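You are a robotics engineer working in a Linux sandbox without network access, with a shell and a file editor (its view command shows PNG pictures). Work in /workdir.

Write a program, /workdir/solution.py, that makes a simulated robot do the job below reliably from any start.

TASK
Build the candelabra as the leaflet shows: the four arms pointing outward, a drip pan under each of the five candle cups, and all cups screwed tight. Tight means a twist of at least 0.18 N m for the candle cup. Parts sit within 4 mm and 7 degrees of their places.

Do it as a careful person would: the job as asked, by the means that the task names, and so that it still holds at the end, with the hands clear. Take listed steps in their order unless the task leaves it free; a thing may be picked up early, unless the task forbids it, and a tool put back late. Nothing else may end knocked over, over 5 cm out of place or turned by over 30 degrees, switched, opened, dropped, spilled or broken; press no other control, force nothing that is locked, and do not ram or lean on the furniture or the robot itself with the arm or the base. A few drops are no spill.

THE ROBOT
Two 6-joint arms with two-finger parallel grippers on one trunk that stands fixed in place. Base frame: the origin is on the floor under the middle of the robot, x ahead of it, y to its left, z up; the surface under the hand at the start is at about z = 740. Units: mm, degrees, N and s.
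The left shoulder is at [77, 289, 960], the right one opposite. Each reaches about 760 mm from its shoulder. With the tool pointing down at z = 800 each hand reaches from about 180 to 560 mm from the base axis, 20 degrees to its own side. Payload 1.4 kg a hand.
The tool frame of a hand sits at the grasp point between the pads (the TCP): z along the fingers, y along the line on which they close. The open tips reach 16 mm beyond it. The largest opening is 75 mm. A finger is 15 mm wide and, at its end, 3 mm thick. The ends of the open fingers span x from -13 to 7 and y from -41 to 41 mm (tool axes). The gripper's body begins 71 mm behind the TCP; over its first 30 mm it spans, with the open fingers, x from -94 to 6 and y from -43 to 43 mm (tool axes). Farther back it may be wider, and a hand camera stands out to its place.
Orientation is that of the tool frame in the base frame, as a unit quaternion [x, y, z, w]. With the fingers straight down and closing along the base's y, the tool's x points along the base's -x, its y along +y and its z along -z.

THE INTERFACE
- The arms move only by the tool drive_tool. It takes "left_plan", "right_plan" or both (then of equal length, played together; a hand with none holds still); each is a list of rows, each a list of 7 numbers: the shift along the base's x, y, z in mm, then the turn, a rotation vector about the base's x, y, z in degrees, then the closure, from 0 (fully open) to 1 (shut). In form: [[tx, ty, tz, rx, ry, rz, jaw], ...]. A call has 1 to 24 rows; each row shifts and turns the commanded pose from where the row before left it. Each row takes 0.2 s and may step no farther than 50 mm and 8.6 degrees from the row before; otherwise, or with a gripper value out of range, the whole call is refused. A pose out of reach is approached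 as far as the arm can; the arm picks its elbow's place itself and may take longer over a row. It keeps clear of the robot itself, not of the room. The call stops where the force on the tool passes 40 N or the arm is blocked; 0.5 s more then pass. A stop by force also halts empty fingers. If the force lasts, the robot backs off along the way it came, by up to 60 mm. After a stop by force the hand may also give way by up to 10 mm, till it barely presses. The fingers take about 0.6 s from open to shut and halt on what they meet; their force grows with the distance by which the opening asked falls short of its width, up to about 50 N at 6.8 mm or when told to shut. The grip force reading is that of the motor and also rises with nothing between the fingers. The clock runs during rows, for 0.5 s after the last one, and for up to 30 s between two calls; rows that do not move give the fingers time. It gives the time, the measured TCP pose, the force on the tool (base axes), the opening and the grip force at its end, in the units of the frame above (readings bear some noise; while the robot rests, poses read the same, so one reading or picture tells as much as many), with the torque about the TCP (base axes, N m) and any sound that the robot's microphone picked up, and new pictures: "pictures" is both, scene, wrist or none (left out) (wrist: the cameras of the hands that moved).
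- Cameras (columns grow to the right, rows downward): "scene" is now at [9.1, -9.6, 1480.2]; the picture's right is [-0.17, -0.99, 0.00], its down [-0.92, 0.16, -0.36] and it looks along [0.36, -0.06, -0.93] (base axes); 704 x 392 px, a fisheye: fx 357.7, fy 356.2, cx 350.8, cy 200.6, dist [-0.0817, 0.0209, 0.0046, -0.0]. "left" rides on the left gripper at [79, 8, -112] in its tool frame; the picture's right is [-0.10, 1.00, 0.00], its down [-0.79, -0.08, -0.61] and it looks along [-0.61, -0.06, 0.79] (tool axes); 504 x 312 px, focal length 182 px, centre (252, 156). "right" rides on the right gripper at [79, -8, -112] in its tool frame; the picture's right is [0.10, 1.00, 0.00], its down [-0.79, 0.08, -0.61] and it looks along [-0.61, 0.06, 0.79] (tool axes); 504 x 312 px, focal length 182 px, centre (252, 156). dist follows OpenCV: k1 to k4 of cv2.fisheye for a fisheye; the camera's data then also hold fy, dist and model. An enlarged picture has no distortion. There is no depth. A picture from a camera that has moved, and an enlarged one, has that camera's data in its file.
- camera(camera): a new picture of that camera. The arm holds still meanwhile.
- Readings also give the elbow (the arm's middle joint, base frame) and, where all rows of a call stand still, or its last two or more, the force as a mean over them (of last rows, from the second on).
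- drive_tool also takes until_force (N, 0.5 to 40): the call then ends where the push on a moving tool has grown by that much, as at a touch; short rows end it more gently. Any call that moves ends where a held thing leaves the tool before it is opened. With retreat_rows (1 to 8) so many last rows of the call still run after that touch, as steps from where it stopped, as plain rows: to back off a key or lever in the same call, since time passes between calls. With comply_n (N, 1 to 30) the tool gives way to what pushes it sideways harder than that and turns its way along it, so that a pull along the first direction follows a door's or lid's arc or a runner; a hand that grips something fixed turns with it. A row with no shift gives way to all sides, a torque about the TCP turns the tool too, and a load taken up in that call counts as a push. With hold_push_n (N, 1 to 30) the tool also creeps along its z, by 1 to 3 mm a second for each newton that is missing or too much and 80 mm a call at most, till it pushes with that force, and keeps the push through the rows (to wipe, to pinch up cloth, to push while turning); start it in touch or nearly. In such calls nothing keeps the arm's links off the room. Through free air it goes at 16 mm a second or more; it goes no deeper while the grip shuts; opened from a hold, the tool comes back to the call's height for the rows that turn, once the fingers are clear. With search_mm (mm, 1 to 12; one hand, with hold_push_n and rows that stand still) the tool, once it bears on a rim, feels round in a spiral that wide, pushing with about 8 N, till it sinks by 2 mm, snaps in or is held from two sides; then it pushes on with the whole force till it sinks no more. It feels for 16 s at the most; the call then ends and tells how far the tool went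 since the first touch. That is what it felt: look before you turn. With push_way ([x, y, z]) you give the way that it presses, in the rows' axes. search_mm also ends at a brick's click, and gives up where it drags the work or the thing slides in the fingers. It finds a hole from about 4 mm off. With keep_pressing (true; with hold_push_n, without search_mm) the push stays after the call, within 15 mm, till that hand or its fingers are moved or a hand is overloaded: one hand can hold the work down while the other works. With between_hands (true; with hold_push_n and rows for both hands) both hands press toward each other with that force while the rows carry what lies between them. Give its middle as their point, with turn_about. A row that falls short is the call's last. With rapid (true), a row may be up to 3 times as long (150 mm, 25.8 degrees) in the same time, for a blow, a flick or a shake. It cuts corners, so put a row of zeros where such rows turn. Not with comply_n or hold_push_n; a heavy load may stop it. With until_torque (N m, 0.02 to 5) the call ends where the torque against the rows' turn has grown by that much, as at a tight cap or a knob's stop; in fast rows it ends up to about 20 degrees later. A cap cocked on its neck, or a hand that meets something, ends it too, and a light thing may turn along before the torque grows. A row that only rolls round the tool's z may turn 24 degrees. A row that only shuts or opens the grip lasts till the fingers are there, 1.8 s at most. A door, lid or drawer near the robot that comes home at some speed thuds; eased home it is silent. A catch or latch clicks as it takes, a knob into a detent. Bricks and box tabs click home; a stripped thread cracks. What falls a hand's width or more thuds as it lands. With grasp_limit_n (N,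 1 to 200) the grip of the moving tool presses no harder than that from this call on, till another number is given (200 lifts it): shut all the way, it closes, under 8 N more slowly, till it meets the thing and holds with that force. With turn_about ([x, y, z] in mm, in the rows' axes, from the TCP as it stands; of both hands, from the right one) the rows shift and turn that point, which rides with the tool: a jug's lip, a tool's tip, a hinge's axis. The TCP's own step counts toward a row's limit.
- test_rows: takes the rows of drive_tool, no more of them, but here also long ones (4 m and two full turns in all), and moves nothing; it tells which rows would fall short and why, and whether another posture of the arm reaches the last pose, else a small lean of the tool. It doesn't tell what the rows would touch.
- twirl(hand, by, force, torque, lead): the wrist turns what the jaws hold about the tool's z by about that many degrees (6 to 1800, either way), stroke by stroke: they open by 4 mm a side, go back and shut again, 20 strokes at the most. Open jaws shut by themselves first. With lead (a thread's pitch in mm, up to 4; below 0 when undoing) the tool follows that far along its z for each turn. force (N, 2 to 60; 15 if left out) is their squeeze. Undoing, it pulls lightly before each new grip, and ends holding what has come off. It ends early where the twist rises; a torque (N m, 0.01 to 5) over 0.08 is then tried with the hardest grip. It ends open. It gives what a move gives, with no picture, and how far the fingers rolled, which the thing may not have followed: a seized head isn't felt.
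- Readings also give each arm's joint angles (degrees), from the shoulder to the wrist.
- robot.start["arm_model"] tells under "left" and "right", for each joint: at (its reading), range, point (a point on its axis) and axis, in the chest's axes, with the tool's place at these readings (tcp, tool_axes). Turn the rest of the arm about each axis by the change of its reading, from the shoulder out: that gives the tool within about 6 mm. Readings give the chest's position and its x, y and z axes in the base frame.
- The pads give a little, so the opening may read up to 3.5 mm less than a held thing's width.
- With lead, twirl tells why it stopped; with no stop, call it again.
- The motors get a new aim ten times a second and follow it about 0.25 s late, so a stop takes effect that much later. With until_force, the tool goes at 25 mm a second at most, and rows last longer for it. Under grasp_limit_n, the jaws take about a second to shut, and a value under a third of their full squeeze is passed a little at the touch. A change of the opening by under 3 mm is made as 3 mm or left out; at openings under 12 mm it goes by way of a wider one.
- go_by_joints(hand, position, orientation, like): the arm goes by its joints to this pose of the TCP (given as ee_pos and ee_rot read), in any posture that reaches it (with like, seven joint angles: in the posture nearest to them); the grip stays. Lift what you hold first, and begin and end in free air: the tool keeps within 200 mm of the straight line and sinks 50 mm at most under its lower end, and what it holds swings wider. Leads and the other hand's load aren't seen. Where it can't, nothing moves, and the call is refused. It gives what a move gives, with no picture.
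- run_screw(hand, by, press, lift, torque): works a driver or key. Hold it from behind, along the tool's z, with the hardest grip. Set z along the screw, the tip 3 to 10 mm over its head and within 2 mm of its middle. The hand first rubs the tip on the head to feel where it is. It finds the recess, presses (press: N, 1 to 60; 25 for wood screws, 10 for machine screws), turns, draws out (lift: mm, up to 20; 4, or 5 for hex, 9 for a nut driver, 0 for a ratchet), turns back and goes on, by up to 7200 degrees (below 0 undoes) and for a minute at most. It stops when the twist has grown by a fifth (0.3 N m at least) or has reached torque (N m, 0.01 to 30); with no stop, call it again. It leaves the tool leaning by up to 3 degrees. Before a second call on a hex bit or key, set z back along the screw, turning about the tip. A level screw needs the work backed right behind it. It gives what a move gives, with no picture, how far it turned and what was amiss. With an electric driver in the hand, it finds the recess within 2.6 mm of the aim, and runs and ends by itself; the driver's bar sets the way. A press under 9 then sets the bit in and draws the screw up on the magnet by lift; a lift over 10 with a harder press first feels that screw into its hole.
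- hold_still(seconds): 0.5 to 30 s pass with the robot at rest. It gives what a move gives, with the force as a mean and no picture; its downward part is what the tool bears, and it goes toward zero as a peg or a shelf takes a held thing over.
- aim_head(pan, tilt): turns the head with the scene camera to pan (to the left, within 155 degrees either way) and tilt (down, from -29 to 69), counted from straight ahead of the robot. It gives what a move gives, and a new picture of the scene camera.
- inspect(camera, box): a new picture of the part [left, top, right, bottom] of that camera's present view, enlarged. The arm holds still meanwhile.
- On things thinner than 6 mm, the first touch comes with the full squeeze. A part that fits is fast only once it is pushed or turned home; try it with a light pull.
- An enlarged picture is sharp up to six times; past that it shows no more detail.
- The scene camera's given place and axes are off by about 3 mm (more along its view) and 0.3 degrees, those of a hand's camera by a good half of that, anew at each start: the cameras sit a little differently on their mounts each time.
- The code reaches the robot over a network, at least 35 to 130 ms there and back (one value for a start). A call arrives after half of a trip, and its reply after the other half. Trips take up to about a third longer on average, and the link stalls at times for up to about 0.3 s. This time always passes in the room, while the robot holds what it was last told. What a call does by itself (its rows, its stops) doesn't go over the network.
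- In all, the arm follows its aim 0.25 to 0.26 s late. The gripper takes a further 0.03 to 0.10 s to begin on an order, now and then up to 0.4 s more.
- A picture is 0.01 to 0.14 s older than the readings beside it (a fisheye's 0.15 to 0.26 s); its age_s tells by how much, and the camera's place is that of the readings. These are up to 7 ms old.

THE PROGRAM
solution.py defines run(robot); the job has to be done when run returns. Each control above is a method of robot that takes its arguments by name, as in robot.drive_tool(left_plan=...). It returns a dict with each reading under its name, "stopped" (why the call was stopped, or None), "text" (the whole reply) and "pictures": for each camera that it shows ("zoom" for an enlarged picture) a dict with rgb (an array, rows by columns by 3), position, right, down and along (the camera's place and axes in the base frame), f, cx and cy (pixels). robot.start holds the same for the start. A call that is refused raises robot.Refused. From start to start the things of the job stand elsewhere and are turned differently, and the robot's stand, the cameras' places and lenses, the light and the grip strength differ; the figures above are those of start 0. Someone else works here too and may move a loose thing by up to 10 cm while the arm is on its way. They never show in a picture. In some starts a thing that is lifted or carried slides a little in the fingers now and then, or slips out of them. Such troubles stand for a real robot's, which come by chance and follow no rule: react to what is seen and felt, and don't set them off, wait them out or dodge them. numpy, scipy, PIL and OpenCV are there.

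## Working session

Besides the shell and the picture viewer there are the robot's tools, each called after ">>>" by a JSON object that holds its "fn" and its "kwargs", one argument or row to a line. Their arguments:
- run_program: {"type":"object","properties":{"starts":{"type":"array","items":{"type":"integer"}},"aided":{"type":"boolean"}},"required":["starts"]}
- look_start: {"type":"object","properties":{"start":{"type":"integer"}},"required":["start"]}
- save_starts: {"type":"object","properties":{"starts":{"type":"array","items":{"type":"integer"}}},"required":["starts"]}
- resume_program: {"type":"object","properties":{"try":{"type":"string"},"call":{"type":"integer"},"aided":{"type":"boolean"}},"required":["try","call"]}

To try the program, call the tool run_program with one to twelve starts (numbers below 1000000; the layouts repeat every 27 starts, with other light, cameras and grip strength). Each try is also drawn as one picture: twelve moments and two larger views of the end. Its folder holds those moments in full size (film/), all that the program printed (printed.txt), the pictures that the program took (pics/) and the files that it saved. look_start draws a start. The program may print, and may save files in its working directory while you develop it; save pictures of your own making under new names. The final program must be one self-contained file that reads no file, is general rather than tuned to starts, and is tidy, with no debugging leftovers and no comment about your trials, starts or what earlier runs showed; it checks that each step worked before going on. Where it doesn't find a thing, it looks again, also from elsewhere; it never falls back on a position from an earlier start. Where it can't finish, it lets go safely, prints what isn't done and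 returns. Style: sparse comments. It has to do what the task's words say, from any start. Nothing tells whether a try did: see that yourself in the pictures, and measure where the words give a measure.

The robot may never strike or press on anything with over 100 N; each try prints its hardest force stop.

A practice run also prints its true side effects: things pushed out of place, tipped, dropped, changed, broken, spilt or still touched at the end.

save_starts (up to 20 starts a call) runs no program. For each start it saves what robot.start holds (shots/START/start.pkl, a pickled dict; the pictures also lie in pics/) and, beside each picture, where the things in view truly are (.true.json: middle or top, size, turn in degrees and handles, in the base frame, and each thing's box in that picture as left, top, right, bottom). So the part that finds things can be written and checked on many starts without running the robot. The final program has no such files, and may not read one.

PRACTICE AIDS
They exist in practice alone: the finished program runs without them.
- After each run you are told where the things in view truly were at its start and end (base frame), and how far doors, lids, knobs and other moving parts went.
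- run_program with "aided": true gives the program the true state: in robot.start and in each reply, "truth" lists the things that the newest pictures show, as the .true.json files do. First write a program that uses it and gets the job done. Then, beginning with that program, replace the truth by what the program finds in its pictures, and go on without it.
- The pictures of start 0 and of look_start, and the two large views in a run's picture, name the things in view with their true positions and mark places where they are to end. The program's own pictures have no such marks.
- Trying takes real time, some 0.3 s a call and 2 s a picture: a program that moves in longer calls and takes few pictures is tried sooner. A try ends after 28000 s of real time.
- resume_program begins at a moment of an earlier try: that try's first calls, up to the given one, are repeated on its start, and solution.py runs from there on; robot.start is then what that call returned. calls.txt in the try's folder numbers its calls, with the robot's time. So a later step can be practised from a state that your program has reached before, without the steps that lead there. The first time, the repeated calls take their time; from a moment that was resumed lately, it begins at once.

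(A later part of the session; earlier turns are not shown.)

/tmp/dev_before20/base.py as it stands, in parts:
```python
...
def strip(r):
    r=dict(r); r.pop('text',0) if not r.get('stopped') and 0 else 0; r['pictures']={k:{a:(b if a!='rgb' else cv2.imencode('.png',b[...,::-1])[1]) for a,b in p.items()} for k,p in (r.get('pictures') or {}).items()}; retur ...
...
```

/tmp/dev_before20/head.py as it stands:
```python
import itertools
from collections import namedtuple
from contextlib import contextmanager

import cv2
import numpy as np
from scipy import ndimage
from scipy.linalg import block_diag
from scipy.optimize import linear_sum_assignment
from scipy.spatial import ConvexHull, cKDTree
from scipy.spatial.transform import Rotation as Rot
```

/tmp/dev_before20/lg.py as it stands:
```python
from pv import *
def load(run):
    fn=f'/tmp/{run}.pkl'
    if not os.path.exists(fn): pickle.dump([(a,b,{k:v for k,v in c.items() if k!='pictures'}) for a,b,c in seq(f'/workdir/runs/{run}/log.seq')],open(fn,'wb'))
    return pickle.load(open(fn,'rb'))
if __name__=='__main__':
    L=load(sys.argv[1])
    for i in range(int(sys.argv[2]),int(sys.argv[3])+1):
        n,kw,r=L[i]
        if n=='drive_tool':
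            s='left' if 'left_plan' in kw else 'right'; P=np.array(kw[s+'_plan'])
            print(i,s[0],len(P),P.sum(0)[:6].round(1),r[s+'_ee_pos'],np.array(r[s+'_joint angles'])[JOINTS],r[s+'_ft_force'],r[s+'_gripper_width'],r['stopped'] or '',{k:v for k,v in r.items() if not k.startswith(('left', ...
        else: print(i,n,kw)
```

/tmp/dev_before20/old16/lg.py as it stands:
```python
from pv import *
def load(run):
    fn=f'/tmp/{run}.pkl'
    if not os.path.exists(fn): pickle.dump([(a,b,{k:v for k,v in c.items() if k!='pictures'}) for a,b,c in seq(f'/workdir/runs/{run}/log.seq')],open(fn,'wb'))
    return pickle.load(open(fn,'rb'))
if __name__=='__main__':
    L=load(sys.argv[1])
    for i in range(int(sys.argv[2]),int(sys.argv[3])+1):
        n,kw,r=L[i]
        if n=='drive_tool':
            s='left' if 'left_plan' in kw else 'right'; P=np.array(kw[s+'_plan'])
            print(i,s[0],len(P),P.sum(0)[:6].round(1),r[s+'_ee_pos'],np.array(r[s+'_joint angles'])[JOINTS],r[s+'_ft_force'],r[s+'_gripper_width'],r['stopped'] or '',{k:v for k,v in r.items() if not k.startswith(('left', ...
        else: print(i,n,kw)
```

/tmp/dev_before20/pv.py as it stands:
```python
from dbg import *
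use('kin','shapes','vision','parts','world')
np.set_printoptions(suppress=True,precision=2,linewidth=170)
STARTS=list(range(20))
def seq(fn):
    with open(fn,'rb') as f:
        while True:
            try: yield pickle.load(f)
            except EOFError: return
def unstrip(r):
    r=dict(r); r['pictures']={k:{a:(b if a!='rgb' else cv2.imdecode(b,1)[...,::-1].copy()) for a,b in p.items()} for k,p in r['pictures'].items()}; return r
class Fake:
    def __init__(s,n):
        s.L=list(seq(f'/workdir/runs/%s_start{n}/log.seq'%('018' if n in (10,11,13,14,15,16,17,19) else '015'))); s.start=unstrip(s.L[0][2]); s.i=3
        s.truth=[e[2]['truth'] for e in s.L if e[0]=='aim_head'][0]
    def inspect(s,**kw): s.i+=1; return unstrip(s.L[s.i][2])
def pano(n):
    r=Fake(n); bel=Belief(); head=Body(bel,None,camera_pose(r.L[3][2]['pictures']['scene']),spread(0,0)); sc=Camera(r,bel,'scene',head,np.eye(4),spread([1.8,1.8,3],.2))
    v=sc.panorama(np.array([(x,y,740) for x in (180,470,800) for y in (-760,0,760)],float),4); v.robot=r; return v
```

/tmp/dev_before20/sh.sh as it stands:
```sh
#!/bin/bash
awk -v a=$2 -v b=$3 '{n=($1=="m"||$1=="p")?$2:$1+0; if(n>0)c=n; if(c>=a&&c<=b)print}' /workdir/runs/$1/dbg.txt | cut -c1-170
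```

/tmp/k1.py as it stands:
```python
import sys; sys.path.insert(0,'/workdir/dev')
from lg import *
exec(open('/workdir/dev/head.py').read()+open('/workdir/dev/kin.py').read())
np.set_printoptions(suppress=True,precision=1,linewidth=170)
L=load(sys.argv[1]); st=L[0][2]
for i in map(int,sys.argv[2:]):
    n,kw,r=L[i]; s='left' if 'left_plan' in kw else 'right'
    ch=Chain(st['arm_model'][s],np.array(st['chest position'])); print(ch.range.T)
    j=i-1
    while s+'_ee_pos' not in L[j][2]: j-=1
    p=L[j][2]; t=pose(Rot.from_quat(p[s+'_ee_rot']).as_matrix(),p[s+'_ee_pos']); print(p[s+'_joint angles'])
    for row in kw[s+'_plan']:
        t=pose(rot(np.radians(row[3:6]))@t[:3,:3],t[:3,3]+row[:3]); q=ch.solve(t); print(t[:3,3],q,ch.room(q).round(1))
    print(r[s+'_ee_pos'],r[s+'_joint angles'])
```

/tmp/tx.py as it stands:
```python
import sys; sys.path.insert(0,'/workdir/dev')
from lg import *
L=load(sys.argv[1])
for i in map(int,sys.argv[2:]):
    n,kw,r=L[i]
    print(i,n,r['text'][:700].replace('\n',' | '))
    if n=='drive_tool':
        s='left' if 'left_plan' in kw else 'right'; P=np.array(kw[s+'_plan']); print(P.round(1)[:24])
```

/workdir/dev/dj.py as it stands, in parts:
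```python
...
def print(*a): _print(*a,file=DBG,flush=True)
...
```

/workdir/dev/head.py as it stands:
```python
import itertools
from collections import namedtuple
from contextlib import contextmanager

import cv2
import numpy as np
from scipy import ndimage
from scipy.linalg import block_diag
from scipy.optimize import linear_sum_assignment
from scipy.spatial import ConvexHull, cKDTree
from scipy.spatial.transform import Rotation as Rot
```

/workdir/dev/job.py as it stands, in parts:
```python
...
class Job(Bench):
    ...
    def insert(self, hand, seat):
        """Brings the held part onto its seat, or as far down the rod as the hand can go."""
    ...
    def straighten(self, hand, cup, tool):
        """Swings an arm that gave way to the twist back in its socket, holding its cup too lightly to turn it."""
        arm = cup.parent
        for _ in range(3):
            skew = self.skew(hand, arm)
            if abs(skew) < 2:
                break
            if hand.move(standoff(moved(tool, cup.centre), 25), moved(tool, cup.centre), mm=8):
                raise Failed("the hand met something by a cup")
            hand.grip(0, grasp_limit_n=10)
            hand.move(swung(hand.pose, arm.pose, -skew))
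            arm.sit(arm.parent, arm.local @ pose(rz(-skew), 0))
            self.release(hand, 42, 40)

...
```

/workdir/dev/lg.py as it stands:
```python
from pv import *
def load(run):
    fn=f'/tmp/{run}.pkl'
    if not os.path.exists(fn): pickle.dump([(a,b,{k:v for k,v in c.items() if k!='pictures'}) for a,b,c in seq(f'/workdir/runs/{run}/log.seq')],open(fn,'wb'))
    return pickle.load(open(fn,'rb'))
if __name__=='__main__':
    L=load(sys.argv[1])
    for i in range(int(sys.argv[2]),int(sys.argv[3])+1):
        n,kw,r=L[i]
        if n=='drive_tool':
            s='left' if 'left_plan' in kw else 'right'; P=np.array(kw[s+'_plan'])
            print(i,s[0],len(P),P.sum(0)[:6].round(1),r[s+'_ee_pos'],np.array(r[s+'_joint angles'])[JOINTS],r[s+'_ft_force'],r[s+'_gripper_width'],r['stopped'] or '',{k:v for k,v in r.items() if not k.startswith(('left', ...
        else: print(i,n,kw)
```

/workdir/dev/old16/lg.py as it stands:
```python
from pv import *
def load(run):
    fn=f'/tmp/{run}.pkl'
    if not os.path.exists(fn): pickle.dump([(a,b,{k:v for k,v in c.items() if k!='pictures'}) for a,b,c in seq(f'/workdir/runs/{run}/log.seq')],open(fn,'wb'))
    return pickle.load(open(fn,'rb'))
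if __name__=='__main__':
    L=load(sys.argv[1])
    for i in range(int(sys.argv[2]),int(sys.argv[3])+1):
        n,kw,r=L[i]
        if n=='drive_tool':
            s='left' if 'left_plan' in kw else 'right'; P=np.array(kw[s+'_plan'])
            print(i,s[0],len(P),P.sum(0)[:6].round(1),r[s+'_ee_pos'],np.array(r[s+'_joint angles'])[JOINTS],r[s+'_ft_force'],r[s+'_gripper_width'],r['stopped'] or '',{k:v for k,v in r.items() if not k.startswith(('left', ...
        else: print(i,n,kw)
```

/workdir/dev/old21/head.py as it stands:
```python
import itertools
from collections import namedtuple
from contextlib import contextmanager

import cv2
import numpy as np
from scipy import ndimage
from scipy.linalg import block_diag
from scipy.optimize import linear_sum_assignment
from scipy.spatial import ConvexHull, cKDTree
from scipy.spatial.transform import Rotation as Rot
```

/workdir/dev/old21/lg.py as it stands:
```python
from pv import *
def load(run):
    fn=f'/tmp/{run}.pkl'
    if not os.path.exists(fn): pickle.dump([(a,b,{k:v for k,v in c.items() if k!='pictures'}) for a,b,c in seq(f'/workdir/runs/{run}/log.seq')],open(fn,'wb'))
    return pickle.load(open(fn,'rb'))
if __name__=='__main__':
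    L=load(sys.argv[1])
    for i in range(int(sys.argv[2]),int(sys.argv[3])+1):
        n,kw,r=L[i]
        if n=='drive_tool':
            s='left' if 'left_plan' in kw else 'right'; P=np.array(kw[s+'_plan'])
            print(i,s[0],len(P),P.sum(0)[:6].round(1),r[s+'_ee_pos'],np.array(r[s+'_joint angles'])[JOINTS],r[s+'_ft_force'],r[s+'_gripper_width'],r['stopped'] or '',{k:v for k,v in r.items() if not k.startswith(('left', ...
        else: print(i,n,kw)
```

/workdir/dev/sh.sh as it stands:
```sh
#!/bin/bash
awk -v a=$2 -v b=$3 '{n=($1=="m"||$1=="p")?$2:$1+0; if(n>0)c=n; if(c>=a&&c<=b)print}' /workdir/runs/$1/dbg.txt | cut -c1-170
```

View /workdir/runs/022_start18/film.png

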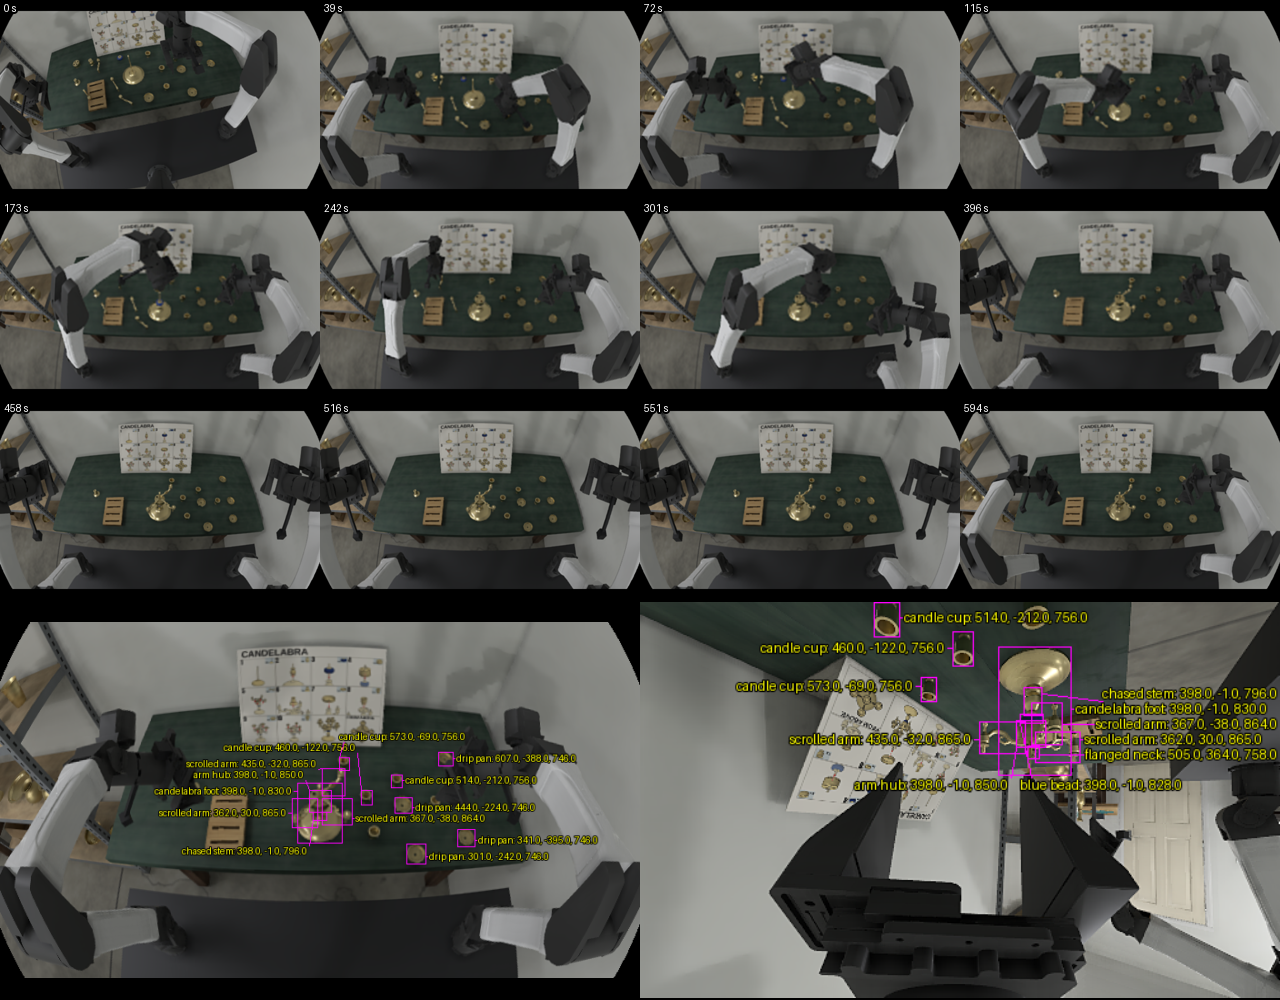

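```bash
cd /workdir/dev; ./sh.sh 022_start14 855 877 | grep -v "^     m" | cut -c1-120; echo; ./sh.sh 022_start38 735 753 | grep -v "^     m" | cut -c1-120; echo; ./sh.sh 022_start18 188 203 | cut -c1-140; python3 /tmp/k1.py 022_start18 200
```

```text
     p 855 r 7 [444.5 -38.8 911.3] st [-1.2  0.3  1.1] F [1.1 0.8 0. ] T 0.0 w 41.1 el 53
855 t1024   drive True h 4.0 [0.   0.   0.21 0.25 0.38 0.35] [0.01 0.02]
     p 856 r 12 [439.3 -37.3 910.4] st [-0.4 -0.3  2.1] F [0.9 0.5 0. ] T 0.01 w 41.1 el 55
     p 857 r 6 [435.7 -40.1 956. ] st [-0.4 -0.5  1.4] F [-2.5 -1.7 -1.5] T -0.02 w 41.1 el 45
859 t1029   measure [0.15 0.24 0.48] [-0.14  0.04  0.24] sd [0.3  0.33 0.24] F [-2.5 -1.7 -1.5] w 41.1
861 t1029   SKEW -3.8 [(np.float64(-44.4), '*'), (np.float64(49.4), ''), (np.float64(139.6), ''), (np.float64(-130.7), '
     p 862 r 9 [437.8 -40.7 913. ] st [-0.4  0.1  1.1] F [-2.3 -1.7 -0.6] T 0.02 w 41.1 el 56
     p 863 r 2 [437.5 -40.  911.5] st [-0.1 -0.6  2.6] F [-2.3 -0.4 -0.6] T 0.07 w 26.2 el 56
     p 864 r 1 [437.8 -38.3 911.3] st [2.6 0.6 2.9] F [-2.5 -1.9 -0.5] T -0.02 w 26.2 el 55
     p 865 r 2 [440.2 -37.4 912.7] st [ 0.2 -0.3  1.4] F [-1.8 -0.9 -0.7] T -0.02 w 42.2 el 53
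     p 867 r 9 [441.2 -36.9 952.9] st [-0.8 -0.9  1.2] F [-1.1 -0.3 -0.5] T -0.01 w 42.2 el 40
869 t1042   SKEW -3.6 [(np.float64(-44.1), '*'), (np.float64(49.6), ''), (np.float64(139.6), ''), (np.float64(-130.7), '
     p 870 r 12 [438.3 -39.6 914. ] st [-1.  -0.8 -0.2] F [-3.7 -2.4 -0.6] T -0.02 w 42.2 el 56
     p 871 r 2 [438.4 -39.5 912.9] st [-1.2 -0.9  0.9] F [ 0.9 -0.2  0.6] T 0.02 w 26.5 el 56
     p 872 r 1 [438.4 -37.9 912.7] st [1.5 0.3 1.3] F [-4.6 -2.3  0.5] T -0.01 w 26.5 el 54
     p 873 r 2 [440.3 -37.3 911.8] st [-0.4 -0.4  2.1] F [1.6 0.9 0.8] T -0.01 w 42.5 el 54
     p 875 r 8 [441.8 -36.4 953.5] st [-1.8 -1.2  0.3] F [-1.6 -1.2  0.6] T -0.01 w 42.5 el 40
877 t1054   SKEW -3.5 [(np.float64(-43.8), '*'), (np.float64(49.7), ''), (np.float64(139.7), ''), (np.float64(-130.7), '

     p 735 r 4 [ 315.7 -141.8  956.1] st [-1.2 -1.2  3.3] F [ 1.3  1.  -0.7] T 0.02 w 41.0 el 101
737 t911   measure [0.13 0.23 0.41] [ 0.13 -0.02  0.23] sd [0.29 0.34 0.22] F [ 1.3  1.  -0.7] w 41.0
739 t911   SKEW -5.3 [(np.float64(132.1), ''), (np.float64(-47.3), ''), (np.float64(41.7), ''), (np.float64(-143.2), '*'
     p 740 r 7 [ 316.8 -131.9  914.7] st [-1.6 -1.4  1.7] F [-0.1 -0.6  1.5] T 0.05 w 41.0 el 107
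     p 741 r 2 [ 316.8 -132.4  913.2] st [-1.6 -0.9  3. ] F [-0.7 -1.2 -0.5] T 0.06 w 26.9 el 106
     p 742 r 2 [ 318.8 -134.   913.1] st [ 0.5 -3.8  3.2] F [-0.6  1.3  1.3] T -0.01 w 26.6 el 106
     p 743 r 2 [ 320.6 -134.7  913.6] st [-1.3 -3.1  2.8] F [-0.3 -0.5 -0.1] T 0.02 w 41.6 el 106
     p 744 r 3 [ 321.  -135.9  952.8] st [-1.7 -2.   3.5] F [-0.6 -0.2 -1.8] T -0.03 w 41.6 el 99
746 t921   SKEW -3.5 [(np.float64(132.2), ''), (np.float64(-47.4), ''), (np.float64(41.8), ''), (np.float64(-141.3), '*'
     p 747 r 6 [ 318.8 -134.4  914.7] st [-2.7 -1.1  1.7] F [0.7 0.  0.3] T 0.02 w 41.6 el 107
     p 748 r 2 [ 317.8 -135.2  914.2] st [-1.6 -0.3  2.1] F [0.4 0.7 0.9] T 0.05 w 26.9 el 107
     p 749 r 1 [ 318.7 -135.8  913.7] st [ 0.1 -2.5  2.6] F [-0.5  1.1  2.1] T -0.05 w 26.9 el 106
     p 750 r 2 [ 320.1 -136.3  913.9] st [-1.3 -2.1  2.4] F [-0.6 -1.1  0.6] T -0.02 w 41.9 el 106
     p 751 r 3 [ 320.8 -136.5  952.6] st [-1.9 -1.9  3.7] F [-0.1 -0.2 -1.2] T 0.01 w 41.9 el 99
753 t930   SKEW -2.7 [(np.float64(132.2), ''), (np.float64(-47.4), ''), (np.float64(41.9), ''), (np.float64(-140.5), '*'

     m 188 left hub q0.87 n87 [-0.35  0.05  0.23] [-1.06 -0.09  0.37] 
     m 188 left foot q0.85 n47 [-0.19  0.95  1.35] [-0.38  0.01  0.49] 
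     m 189 right hub q0.87 n63 [ 0.18 -0.11 -0.03] [ 0.91 -0.05 -0.12] 
     m 189 right foot q0.82 n21 [-0.08 -0.17  0.04] [ 0.04  0.02 -0.06] 
189 t193   measure [ 0.07 -0.35  0.28] [-0.03 -0.07 -0.35] sd [0.26 0.38 0.36] F [-0.5  0.6 -0.5] w 62.2
189 t193 TAKE arm [316.  84. 766.] 1.00 right lean 15 head 49 cost 1.9 open 23
     travel right [303.  68. 826.]
     post left [ 89. 244. 245.]
     p 190 l 13 [481.5 242.4 987.6] st [-0.3 -1.9 -1. ] F [-0.6 -0.1 -0.9] T 0.03 w 75.1 el 76
     p 192 r 34 [301.4  65.8 826.6] st [ 0.4  1.4 -1.3] F [ 2.   0.9 -0.7] T 0.04 w 23.5 el 89
     m 193 right arm q0.77 n63 [-1.37  2.47  1.54] [ 0.6  -0.1   0.21] 
     m 193 right foot q0.76 n45 [-0.12  0.1   0.11] [-0.19 -0.05  0.29] 
     p 194 r 5 [307.1  74.3 781.2] st [ 0.3  0.4 -0.8] F [-1.  -1.2  0.1] T -0.01 w 23.5 el 89
     m 195 right arm q0.74 n88 [-0.12 -0.02  0.13] [0.3  0.05 0.24] 
     p 196 r 4 [309.1  75.8 763.4] st [ 0.3 -0.2 -0.4] F [ 0.2 -1.   0.2] T -0.03 w 23.5 el 89
     p 197 r 2 [309.3  75.9 763.3] st [ 0.1 -0.3 -0.4] F [-0.8  1.1  2. ] T 0.0 w 6.5 el 89
197 t213   width 6.5 7.2 [-0.8  1.1  2. ]
     p 198 r 7 [302.6  67.7 822.9] st [0.2 0.7 2.2] F [ 0.5  0.7 -1.3] T 0.02 w 6.5 el 88
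     m 199 right arm q0.67 n57 [-0.26 -0.26  0.13] [-0.77  0.62 -0.15] BAD
     better arm None
     m 199 right arm q0.67 n57 [-0.26 -0.26  0.13] [-0.77  0.62 -0.15] 
199 t215 INSERT arm [402.   9. 839.]
     travel right [427.  36. 916.]
   STOP 200 drive_tool stopped in row 6 (right hand): the held thing left the tool; the commanded pose is now the measured one
     p 200 r 14 [306.3  67.1 902.7] st [0. 0. 0.] F [ 0.8  0.4 -1.1] T -0.01 w 0.0 el 75 off [-111.34   40.48   41.3 ]
200 t218   inserted [118.48  41.25   2.02] [ 0.8  0.4 -1.1]
200 t218 TROUBLE a move was stopped ['advance', 'mount', 'insert', 'insert', 'travel', 'travel', 'run_along']
     post right [-152. -350.  410.]
   HEARD 201 thud
     p 201 r 24 [ 240.2 -350.4 1151.3] st [-0.8 -0.7 -0.8] F [0.3 1.3 0.5] T -0.02 w 75.1 el 94
     post left [-152.  354.  410.]
     p 202 l 19 [ 240.8  351.7 1150.7] st [-1.2 -1.6 -1.5] F [ 0.4  0.4 -1.1] T 0.01 w 75.1 el 94
[[-148.  -88.    2.  -88.    2. -118.]
 [ 173.  118.  175.   88.  178.  118.]]
[57.4, 38.1, 0.0, 87.9, 35.3, 91.0, 8.2]
[304.7  79.9 830.8] [56.9 38.9 86.4 37.  91.2  7.8] 51.0
[305.2  80.7 853.1] [56.9 37.4 83.6 41.3 91.2  7.8] 46.7
[304.8  80.1 875.7] [56.9 35.9 80.8 45.7 91.2  7.8] 42.3
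[305.3  80.8 890.5] [56.9 35.4 78.1 48.8 91.2  7.8] 39.2
[305.3  80.9 905.5] [56.9 34.9 75.5 51.9 91.2  7.8] 36.1
[305.   80.3 920.6] [56.9 34.4 72.9 55.1 91.2  7.8] 32.9
[322.8  79.  922. ] [54.9 36.3 69.5 56.1 90.6  5.9] 31.9
[340.6  76.6 923.1] [52.9 38.2 66.2 57.2 90.   4.1] 30.8
[358.3  73.3 924.1] [51.  40.1 62.9 58.2 89.5  2.2] 29.8
[376.   68.9 924.8] [49.  41.9 59.6 59.3 88.9  0.4] 28.7
[393.5  63.5 925.4] [47.  43.8 56.3 60.4 88.4 -1.5] 27.6
[410.8  57.2 925.7] [45.1 45.7 53.  61.4 87.8 -3.3] 26.6
[419.3  53.5 925.8] [44.1 46.6 51.4 61.9 87.5 -4.2] 26.1
[427.8  49.9 925.9] [43.1 47.6 49.7 62.5 87.3 -5.1] 25.5
[304.3, 81.8, 910.8] [57.0, 34.3, 0.0, 75.1, 52.4, 91.2, 8.0]
```

```bash
cd /workdir/dev; ./sh.sh 022_start28 1024 1033 | cut -c1-140; python3 /tmp/tx.py 022_start28 1031 | head -1 | grep -o "hand out.*" | cut -c1-250; python3 /tmp/k1.py 022_start28 1031; ./sh.sh 022_start32 692 701 | cut -c1-140
```

```text
     m 1024 left cup q0.87 n65 [ 0.4  -3.82  3.76] [-0.52 -0.06  1.24] 
     p 1025 l 5 [ 263.5 -228.   795.1] st [-0.9 -0.5 -2.6] F [0.3 1.6 0.3] T -0.03 w 44.5 el 65
     m 1026 left cup q0.88 n104 [-1.96 -0.74 -1.34] [ 0.24 -0.01  0.88] 
     p 1027 l 5 [ 266.6 -232.7  776.8] st [-1.4 -0.7 -4.4] F [-0.4  2.  -0.4] T -0.01 w 44.5 el 64
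     p 1028 l 2 [ 267.8 -233.9  776.6] st [-2.5  0.4 -4.3] F [-1.2  2.5 -0.6] T -0.01 w 26.3 el 64
1028 t1294   width 26.3 29 [-1.2  2.5 -0.6]
     p 1029 l 7 [ 260.6 -216.3  836.3] st [-2.2  0.3 -1.6] F [ 0.8 -2.3 -0.8] T 0.02 w 26.3 el 67
     m 1030 left cup q0.86 n81 [-0.5   1.06  0.16] [ 0.18  0.62 -0.58] 
1030 t1296 INSERT cup [435.  78. 884.]
     travel left [430.  80. 958.]
     p 1031 l 29 [ 270.1 -182.4  961.7] st [0. 0. 0.] F [-1.2  2.7 -2.1] T 0.0 w 26.3 el 52 off [-163.4  -263.64   40.95]
1031 t1299   inserted [309.99  42.34   2.42] [-1.2  2.7 -2.1]
1031 t1299 TROUBLE a move was stopped ['advance', 'mount', 'insert', 'insert', 'travel', 'travel', 'run_along']
     p 1032 l 5 [ 270.1 -182.4  961.9] st [0. 0. 0.] F [-0.3  0.6 -1.7] T 0.0 w 26.3 el 52
1032 t1299 PUT cup
     travel left [ 327. -175.  832.]
     post right [ 106. -291.  295.]
     p 1033 r 10 [ 485.9 -269.1 1034.8] st [ 1.5 -0.9  3.9] F [-1.6  0.7 -0.6] T -0.01 w 75.0 el 62
hand out of reach, approached as far as the arm can: row 9 (row 9: the arm would meet the other arm; short by 10.0 mm and 0.0 degrees) | right_ee_pos: [480.1, -230.4, 984.2] | right_ee_rot: [-0.571, 0.72, 0.234, 0.318] | right_ft_force: [-1.2, 0.2, 0
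[[-148.  -88.    2.  -88.    2. -118.]
 [ 173.  118.  175.   88.  178.  118.]]
[72.9, 48.8, 0.0, 67.3, 24.7, 92.3, 0.5]
[ 248.4 -251.7  870.3] [71.6 49.9 63.7 28.5 91.6 -0.7] 41.7
[ 259.3 -247.5  874.8] [70.4 50.9 60.2 32.4 90.9 -1.9] 38.2
[ 259.6 -248.5  889.8] [70.4 50.8 57.  35.7 90.9 -1.9] 35.0
[ 259.7 -248.6  904.8] [70.4 50.6 53.9 39.  90.9 -1.9] 31.9
[ 259.5 -248.   919.8] [70.4 50.5 50.8 42.2 90.9 -1.9] 28.8
[ 257.  -241.   942.6] [70.4 48.4 49.3 45.8 90.9 -1.9] 27.3
[ 254.1 -232.9  965.1] [70.4 46.3 47.9 49.3 90.9 -1.9] 25.9
[ 250.6 -223.2  980.8] [70.4 43.5 49.1 50.8 90.9 -1.9] 27.1
[ 247. -213.  996.] [70.4 40.7 50.4 52.4 90.9 -1.9] 28.4
[ 243.2 -202.2 1010.6] [70.4 38.  51.6 53.9 90.9 -1.9] 29.6
[ 237.9 -187.5 1033.8] [70.4 34.9 51.2 57.4 90.9 -1.9] 29.2
[ 232.2 -171.5 1056.1] [70.4 31.8 50.8 60.9 90.9 -1.9] 27.1
[ 261.4 -155.7 1056.7] [66.7 30.6 52.6 60.3 91.3 -1.3] 27.7
[ 289.3 -138.  1057.2] [63.  29.4 54.4 59.6 91.7 -0.8] 28.4
[ 315.7 -118.6 1057.6] [59.3 28.1 56.2 59.  92.1 -0.3] 29.0
[ 340.5  -97.6 1057.9] [55.6 26.9 58.  58.4 92.5  0.3] 29.6
[ 363.7  -75.  1058.1] [51.9 25.7 59.8 57.7 93.   0.8] 30.3
[ 385.   -51.1 1058.1] [48.3 24.5 61.6 57.1 93.4  1.3] 30.9
[ 404.5  -25.9 1058.1] [44.6 23.3 63.4 56.5 93.8  1.8] 31.5
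[ 422.     0.3 1057.9] [40.9 22.1 65.2 55.8 94.2  2.4] 32.2
[ 437.6   27.5 1057.7] [37.2 20.8 67.  55.2 94.7  2.9] 32.8
[ 451.1   55.4 1057.3] [33.5 19.6 68.8 54.6 95.1  3.4] 33.4
[ 451.9   54.9 1042.5] [33.5 19.  73.1 50.9 95.1  3.4] 37.1
[ 451.7   55.  1027.5] [33.5 18.3 77.5 47.2 95.1  3.4] 40.8
[249.1, -217.8, 989.2] [70.5, 41.2, 0.0, 51.5, 50.2, 91.5, -1.5]
     p 692 r 3 [423.  -14.9 939.2] st [0.2 0.1 1.1] F [-1.8 -1.8 -1.8] T -0.02 w 64.3 el 60
     m 693 right pan q0.74 n107 [-0.01  0.41  0.09] [-0.27 -0.62  0.08] 
     m 693 right arm q0.58 n44 [ 0.03 -0.52 -0.76] [-0.18 -0.44 -0.5 ] 
     m 694 left pan q0.74 n57 [ 0.41  0.48 -0.66] [-0.32 -0.34  0.25] 
     m 694 left arm q0.78 n40 [-0.14 -0.24  0.13] [-0.11 -0.1   0.09] 
694 t779   measure [0.61 0.22 0.4 ] [0.21 0.57 0.22] sd [0.26 0.28 0.28] F [-1.8 -1.8 -1.8] w 64.3
694 t779 TAKE pan [ 221. -107.  746.] 1.00 left lean 15 head -90 cost 8.6 open 58
     travel left [221. -94. 823.]
     post right [  89. -244.  245.]
     p 695 r 15 [ 454.4 -212.1  984. ] st [-0.7  1.   2.6] F [ 0.7  0.  -0.4] T 0.0 w 75.0 el 88
     p 697 l 48 [221.5 -93.  823.2] st [ 1.  -1.3  1.6] F [ 0.9 -2.7 -0.4] T -0.04 w 58.1 el 92
     m 698 left pan q0.87 n110 [-2.3  -1.7   3.57] [-0.56  0.6   0.54] 
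     p 699 l 5 [221.2 -97.  801.7] st [0. 0. 0.] F [-1.6  2.   0.9] T 0.01 w 58.1 el 93
     m 700 left pan q0.82 n154 [1.14 1.61 0.31] [0.02 0.6  1.38] 
700 t796   width 58.1 48 [-1.6  2.   0.9]
700 t796 TROUBLE the hand met something by the pan ['advance', 'mount', 'pick', 'take', 'take']
     post left [-124.  319.  410.]
```

```bash
cd /workdir/runs; grep -l "left the tool" */dbg.txt | tr '\n' ' '; cat > /tmp/k3.py <<'E'
import sys,glob; sys.path.insert(0,'/workdir/dev')
from lg import *
np.set_printoptions(suppress=True,precision=0,linewidth=170)
for d in sorted(glob.glob('/workdir/runs/*/dbg.txt')):
    ev=[int(l.split()[1]) for l in open(d) if 'left the tool' in l and 'STOP' in l]
    if not ev: continue
    run=d.split('/')[3]
    if not os.path.exists(f'/workdir/runs/{run}/log.seq'): print(run,'no log'); continue
    L=load(run)
    for n in ev:
        tk=[l for l in open(d) if ' TAKE ' in l and int(l.split()[0])<n][-1].strip()
        nm,kw,r=L[n]; s='left' if 'left_plan' in kw else 'right'; kind=tk.split()[3]
        gi=max(i for i in range(n) if 'grasp_limit_n' in L[i][1])
        print(run,n,tk[:80],'| at',np.array(r[s+'_ee_pos']),r['stopped'][:18],'dt %.1f'%(r['clock']-L[gi][2]['clock']))
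        before=[t['centre'] for i in range(max(0,n-60),gi) for t in (L[i][2].get('truth') or []) if kind in t['name'].split()[-1]]
        seen=[]
        for i in range(n,min(n+14,len(L))):
            for t in L[i][2].get('truth') or []:
                if kind in t['name'].split()[-1] and not any(np.linalg.norm(np.subtract(t['centre'],b))<1.5 for b in before+seen): seen.append(t['centre']); print('     ',i,L[i][2].get('clock'),t['centre'],t['yaw'],t['tilt'])
E
cd ../dev; python3 /tmp/k3.py
```

```text
016_start1/dbg.txt 016_start4/dbg.txt 016_start9/dbg.txt 019_start1/dbg.txt 019_start10/dbg.txt 019_start11/dbg.txt 019_start9/dbg.txt 020_start10/dbg.txt 020_start11/dbg.txt 020_start9/dbg.txt 022_start17/dbg.txt 022_start18/dbg.txt 022_start37/dbg.txt 016_start1 789 781 t780 TAKE pan [ 469. -140.  746.] right lean 15 head 20 cost 4.2 open 64 | at [ 466. -150.  821.] stopped in row 7 ( dt 1.8
      789 816.3 [469.0, -145.0, 746.0] 166.0 0
016_start1 867 860 t976 TAKE pan [ 470. -141.  746.] right lean 15 head 20 cost 4.2 open 64 | at [ 466. -152.  822.] stopped in row 7 ( dt 2.3
      867 1010.6 [467.0, -148.0, 747.0] 166.0 1
016_start4 459 451 t438 TAKE neck [ 371. -298.  758.] right lean 20 head -0 cost 4.1 open 38 | at [ 363. -298.  830.] stopped in row 7 ( dt 2.0
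      459 453.4 [367.0, -291.0, 758.0] -105.0 0
016_start9 758 751 t1127 TAKE pan [450. 160. 746.] left lean 15 head -20 cost 2.4 open 64 | at [441. 170. 792.] stopped in row 5 ( dt 1.3
016_start9 1241 1234 t2259 TAKE pan [449. 160. 746.] left lean 15 head -20 cost 2.4 open 64 | at [439. 171. 800.] stopped in row 5 ( dt 1.5
      1241 2296.3 [445.0, 167.0, 746.0] 150.0 0
016_start9 1408 1401 t2661 TAKE pan [450. 160. 746.] left lean 15 head -20 cost 2.4 open 64 | at [441. 173. 805.] stopped in row 6 ( dt 1.6
019_start1 36 29 t22 TAKE pan [295.  34. 746.] right lean 15 head 50 cost 4.8 open 64 | at [292.  23. 819.] stopped in row 7 ( dt 1.8
      36 34.3 [299.0, 24.0, 746.0] -96.0 0
019_start1 110 99 t122 TAKE stem [530. 139. 762.] left lean 40 head -20 cost 6.1 open 46 | at [514. 125. 949.] stopped in row 5 ( dt 3.7
      110 138.6 [481.0, 80.0, 754.0] 112.0 95
      111 142.8 [494.0, 21.0, 754.0] -80.0 95
019_start10 262 253 t274 TAKE arm [413. 110. 766.] left lean 15 head -11 cost 2.0 open 23 | at [ 389.  118. 1017.] stopped in row 12  dt 5.4
      262 292.6 [514.0, 89.0, 771.0] 178.0 155
      263 296.9 [528.0, 60.0, 747.0] 153.0 88
019_start10 773 766 t904 TAKE pan [ 386. -154.  746.] right lean 20 head 60 cost 1.8 open 64 | at [ 382. -159.  800.] stopped in row 5 ( dt 1.5
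      773 915.0 [384.0, -152.0, 746.0] -174.0 0
019_start10 1073 1065 t1314 TAKE cup [350. 340. 757.] left lean 10 head 10 cost 3.8 open 45 | at [336. 339. 836.] stopped in row 7 ( dt 1.9
      1073 1334.4 [342.0, 339.0, 756.0] -153.0 0
019_start10 1289 1279 t1545 TAKE cup [409. 359. 756.] left lean 10 head 10 cost 4.9 open 45 | at [397. 362. 836.] stopped in row 1 ( dt 2.9
      1289 1566.1 [384.0, 371.0, 753.0] -150.0 74
019_start11 126 116 t150 TAKE bead [394. 203. 749.] left lean 35 head -20 cost 2.6 open 51 | at [400. 122. 908.] stopped in row 9 ( dt 4.6
      126 166.5 [397.0, 147.0, 749.0] -167.0 0
019_start11 604 595 t657 TAKE cup [ 350. -324.  756.] right lean 15 head 0 cost 3.9 open 45 | at [ 321. -324.  915.] stopped in row 5 ( dt 3.8
      604 671.2 [324.0, -360.0, 753.0] -179.0 88
019_start9 160 147 t154 TAKE hub [678. 443. 753.] left lean 40 head -11 cost 7.7 open 62 | at [638. 455. 838.] stopped in row 7 ( dt 8.4
      160 183.6 [638.0, 465.0, 753.0] -177.0 0
019_start9 297 286 t307 TAKE arm [499. 514. 766.] left lean 15 head -229 cost 9.4 open 23 | at [502. 504. 803.] stopped in row 6 ( dt 2.3
      297 330.2 [502.0, 508.0, 766.0] 132.0 0
020_start10 229 220 t259 TAKE arm [414. 110. 766.] left lean 15 head -11 cost 2.0 open 23 | at [386. 119. 897.] stopped in row 5 ( dt 3.9
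      229 277.1 [191.0, 112.0, 246.0] -171.0 154
      230 281.4 [116.0, 145.0, 53.0] -57.0 88
020_start11 37 29 t23 TAKE arm [493. -43. 766.] right lean 20 head 31 cost 7.8 open 23 | at [488. -56. 814.] stopped in row 7 ( dt 2.3
      37 42.7 [511.0, -37.0, 766.0] -150.0 0
020_start9 299 291 t311 TAKE arm [326. 231. 747.] left lean 20 head -102 cost 23.9 open 32 | at [298. 226. 819.] stopped in row 7 ( dt 1.8
      299 332.4 [323.0, 211.0, 747.0] 162.0 88
      299 332.4 [410.0, -1.0, 865.0] -34.0 1
022_start17 37 29 t24 TAKE cup [374. -66. 756.] 1.00 right lean 10 head 30 cost 4.9 open 45 | at [371. -67. 809.] stopped in row 5 ( dt 1.4
      37 35.6 [378.0, -66.0, 756.0] -49.0 0
022_start18 200 189 t193 TAKE arm [316.  84. 766.] 1.00 right lean 15 head 49 cost 1.9 open 23 | at [304.  82. 911.] stopped in row 6 ( dt 4.5
      200 217.5 [219.0, -67.0, 637.0] 97.0 76
      201 222.9 [89.0, -176.0, 53.0] 66.0 88
022_start37 657 648 t779 TAKE pan [ 388. -151.  747.] 1.00 right lean 15 head 40 cost 0.7 open 6 | at [ 377. -159.  823.] stopped in row 7 ( dt 2.3
      657 795.6 [377.0, -158.0, 746.0] -174.0 0
```

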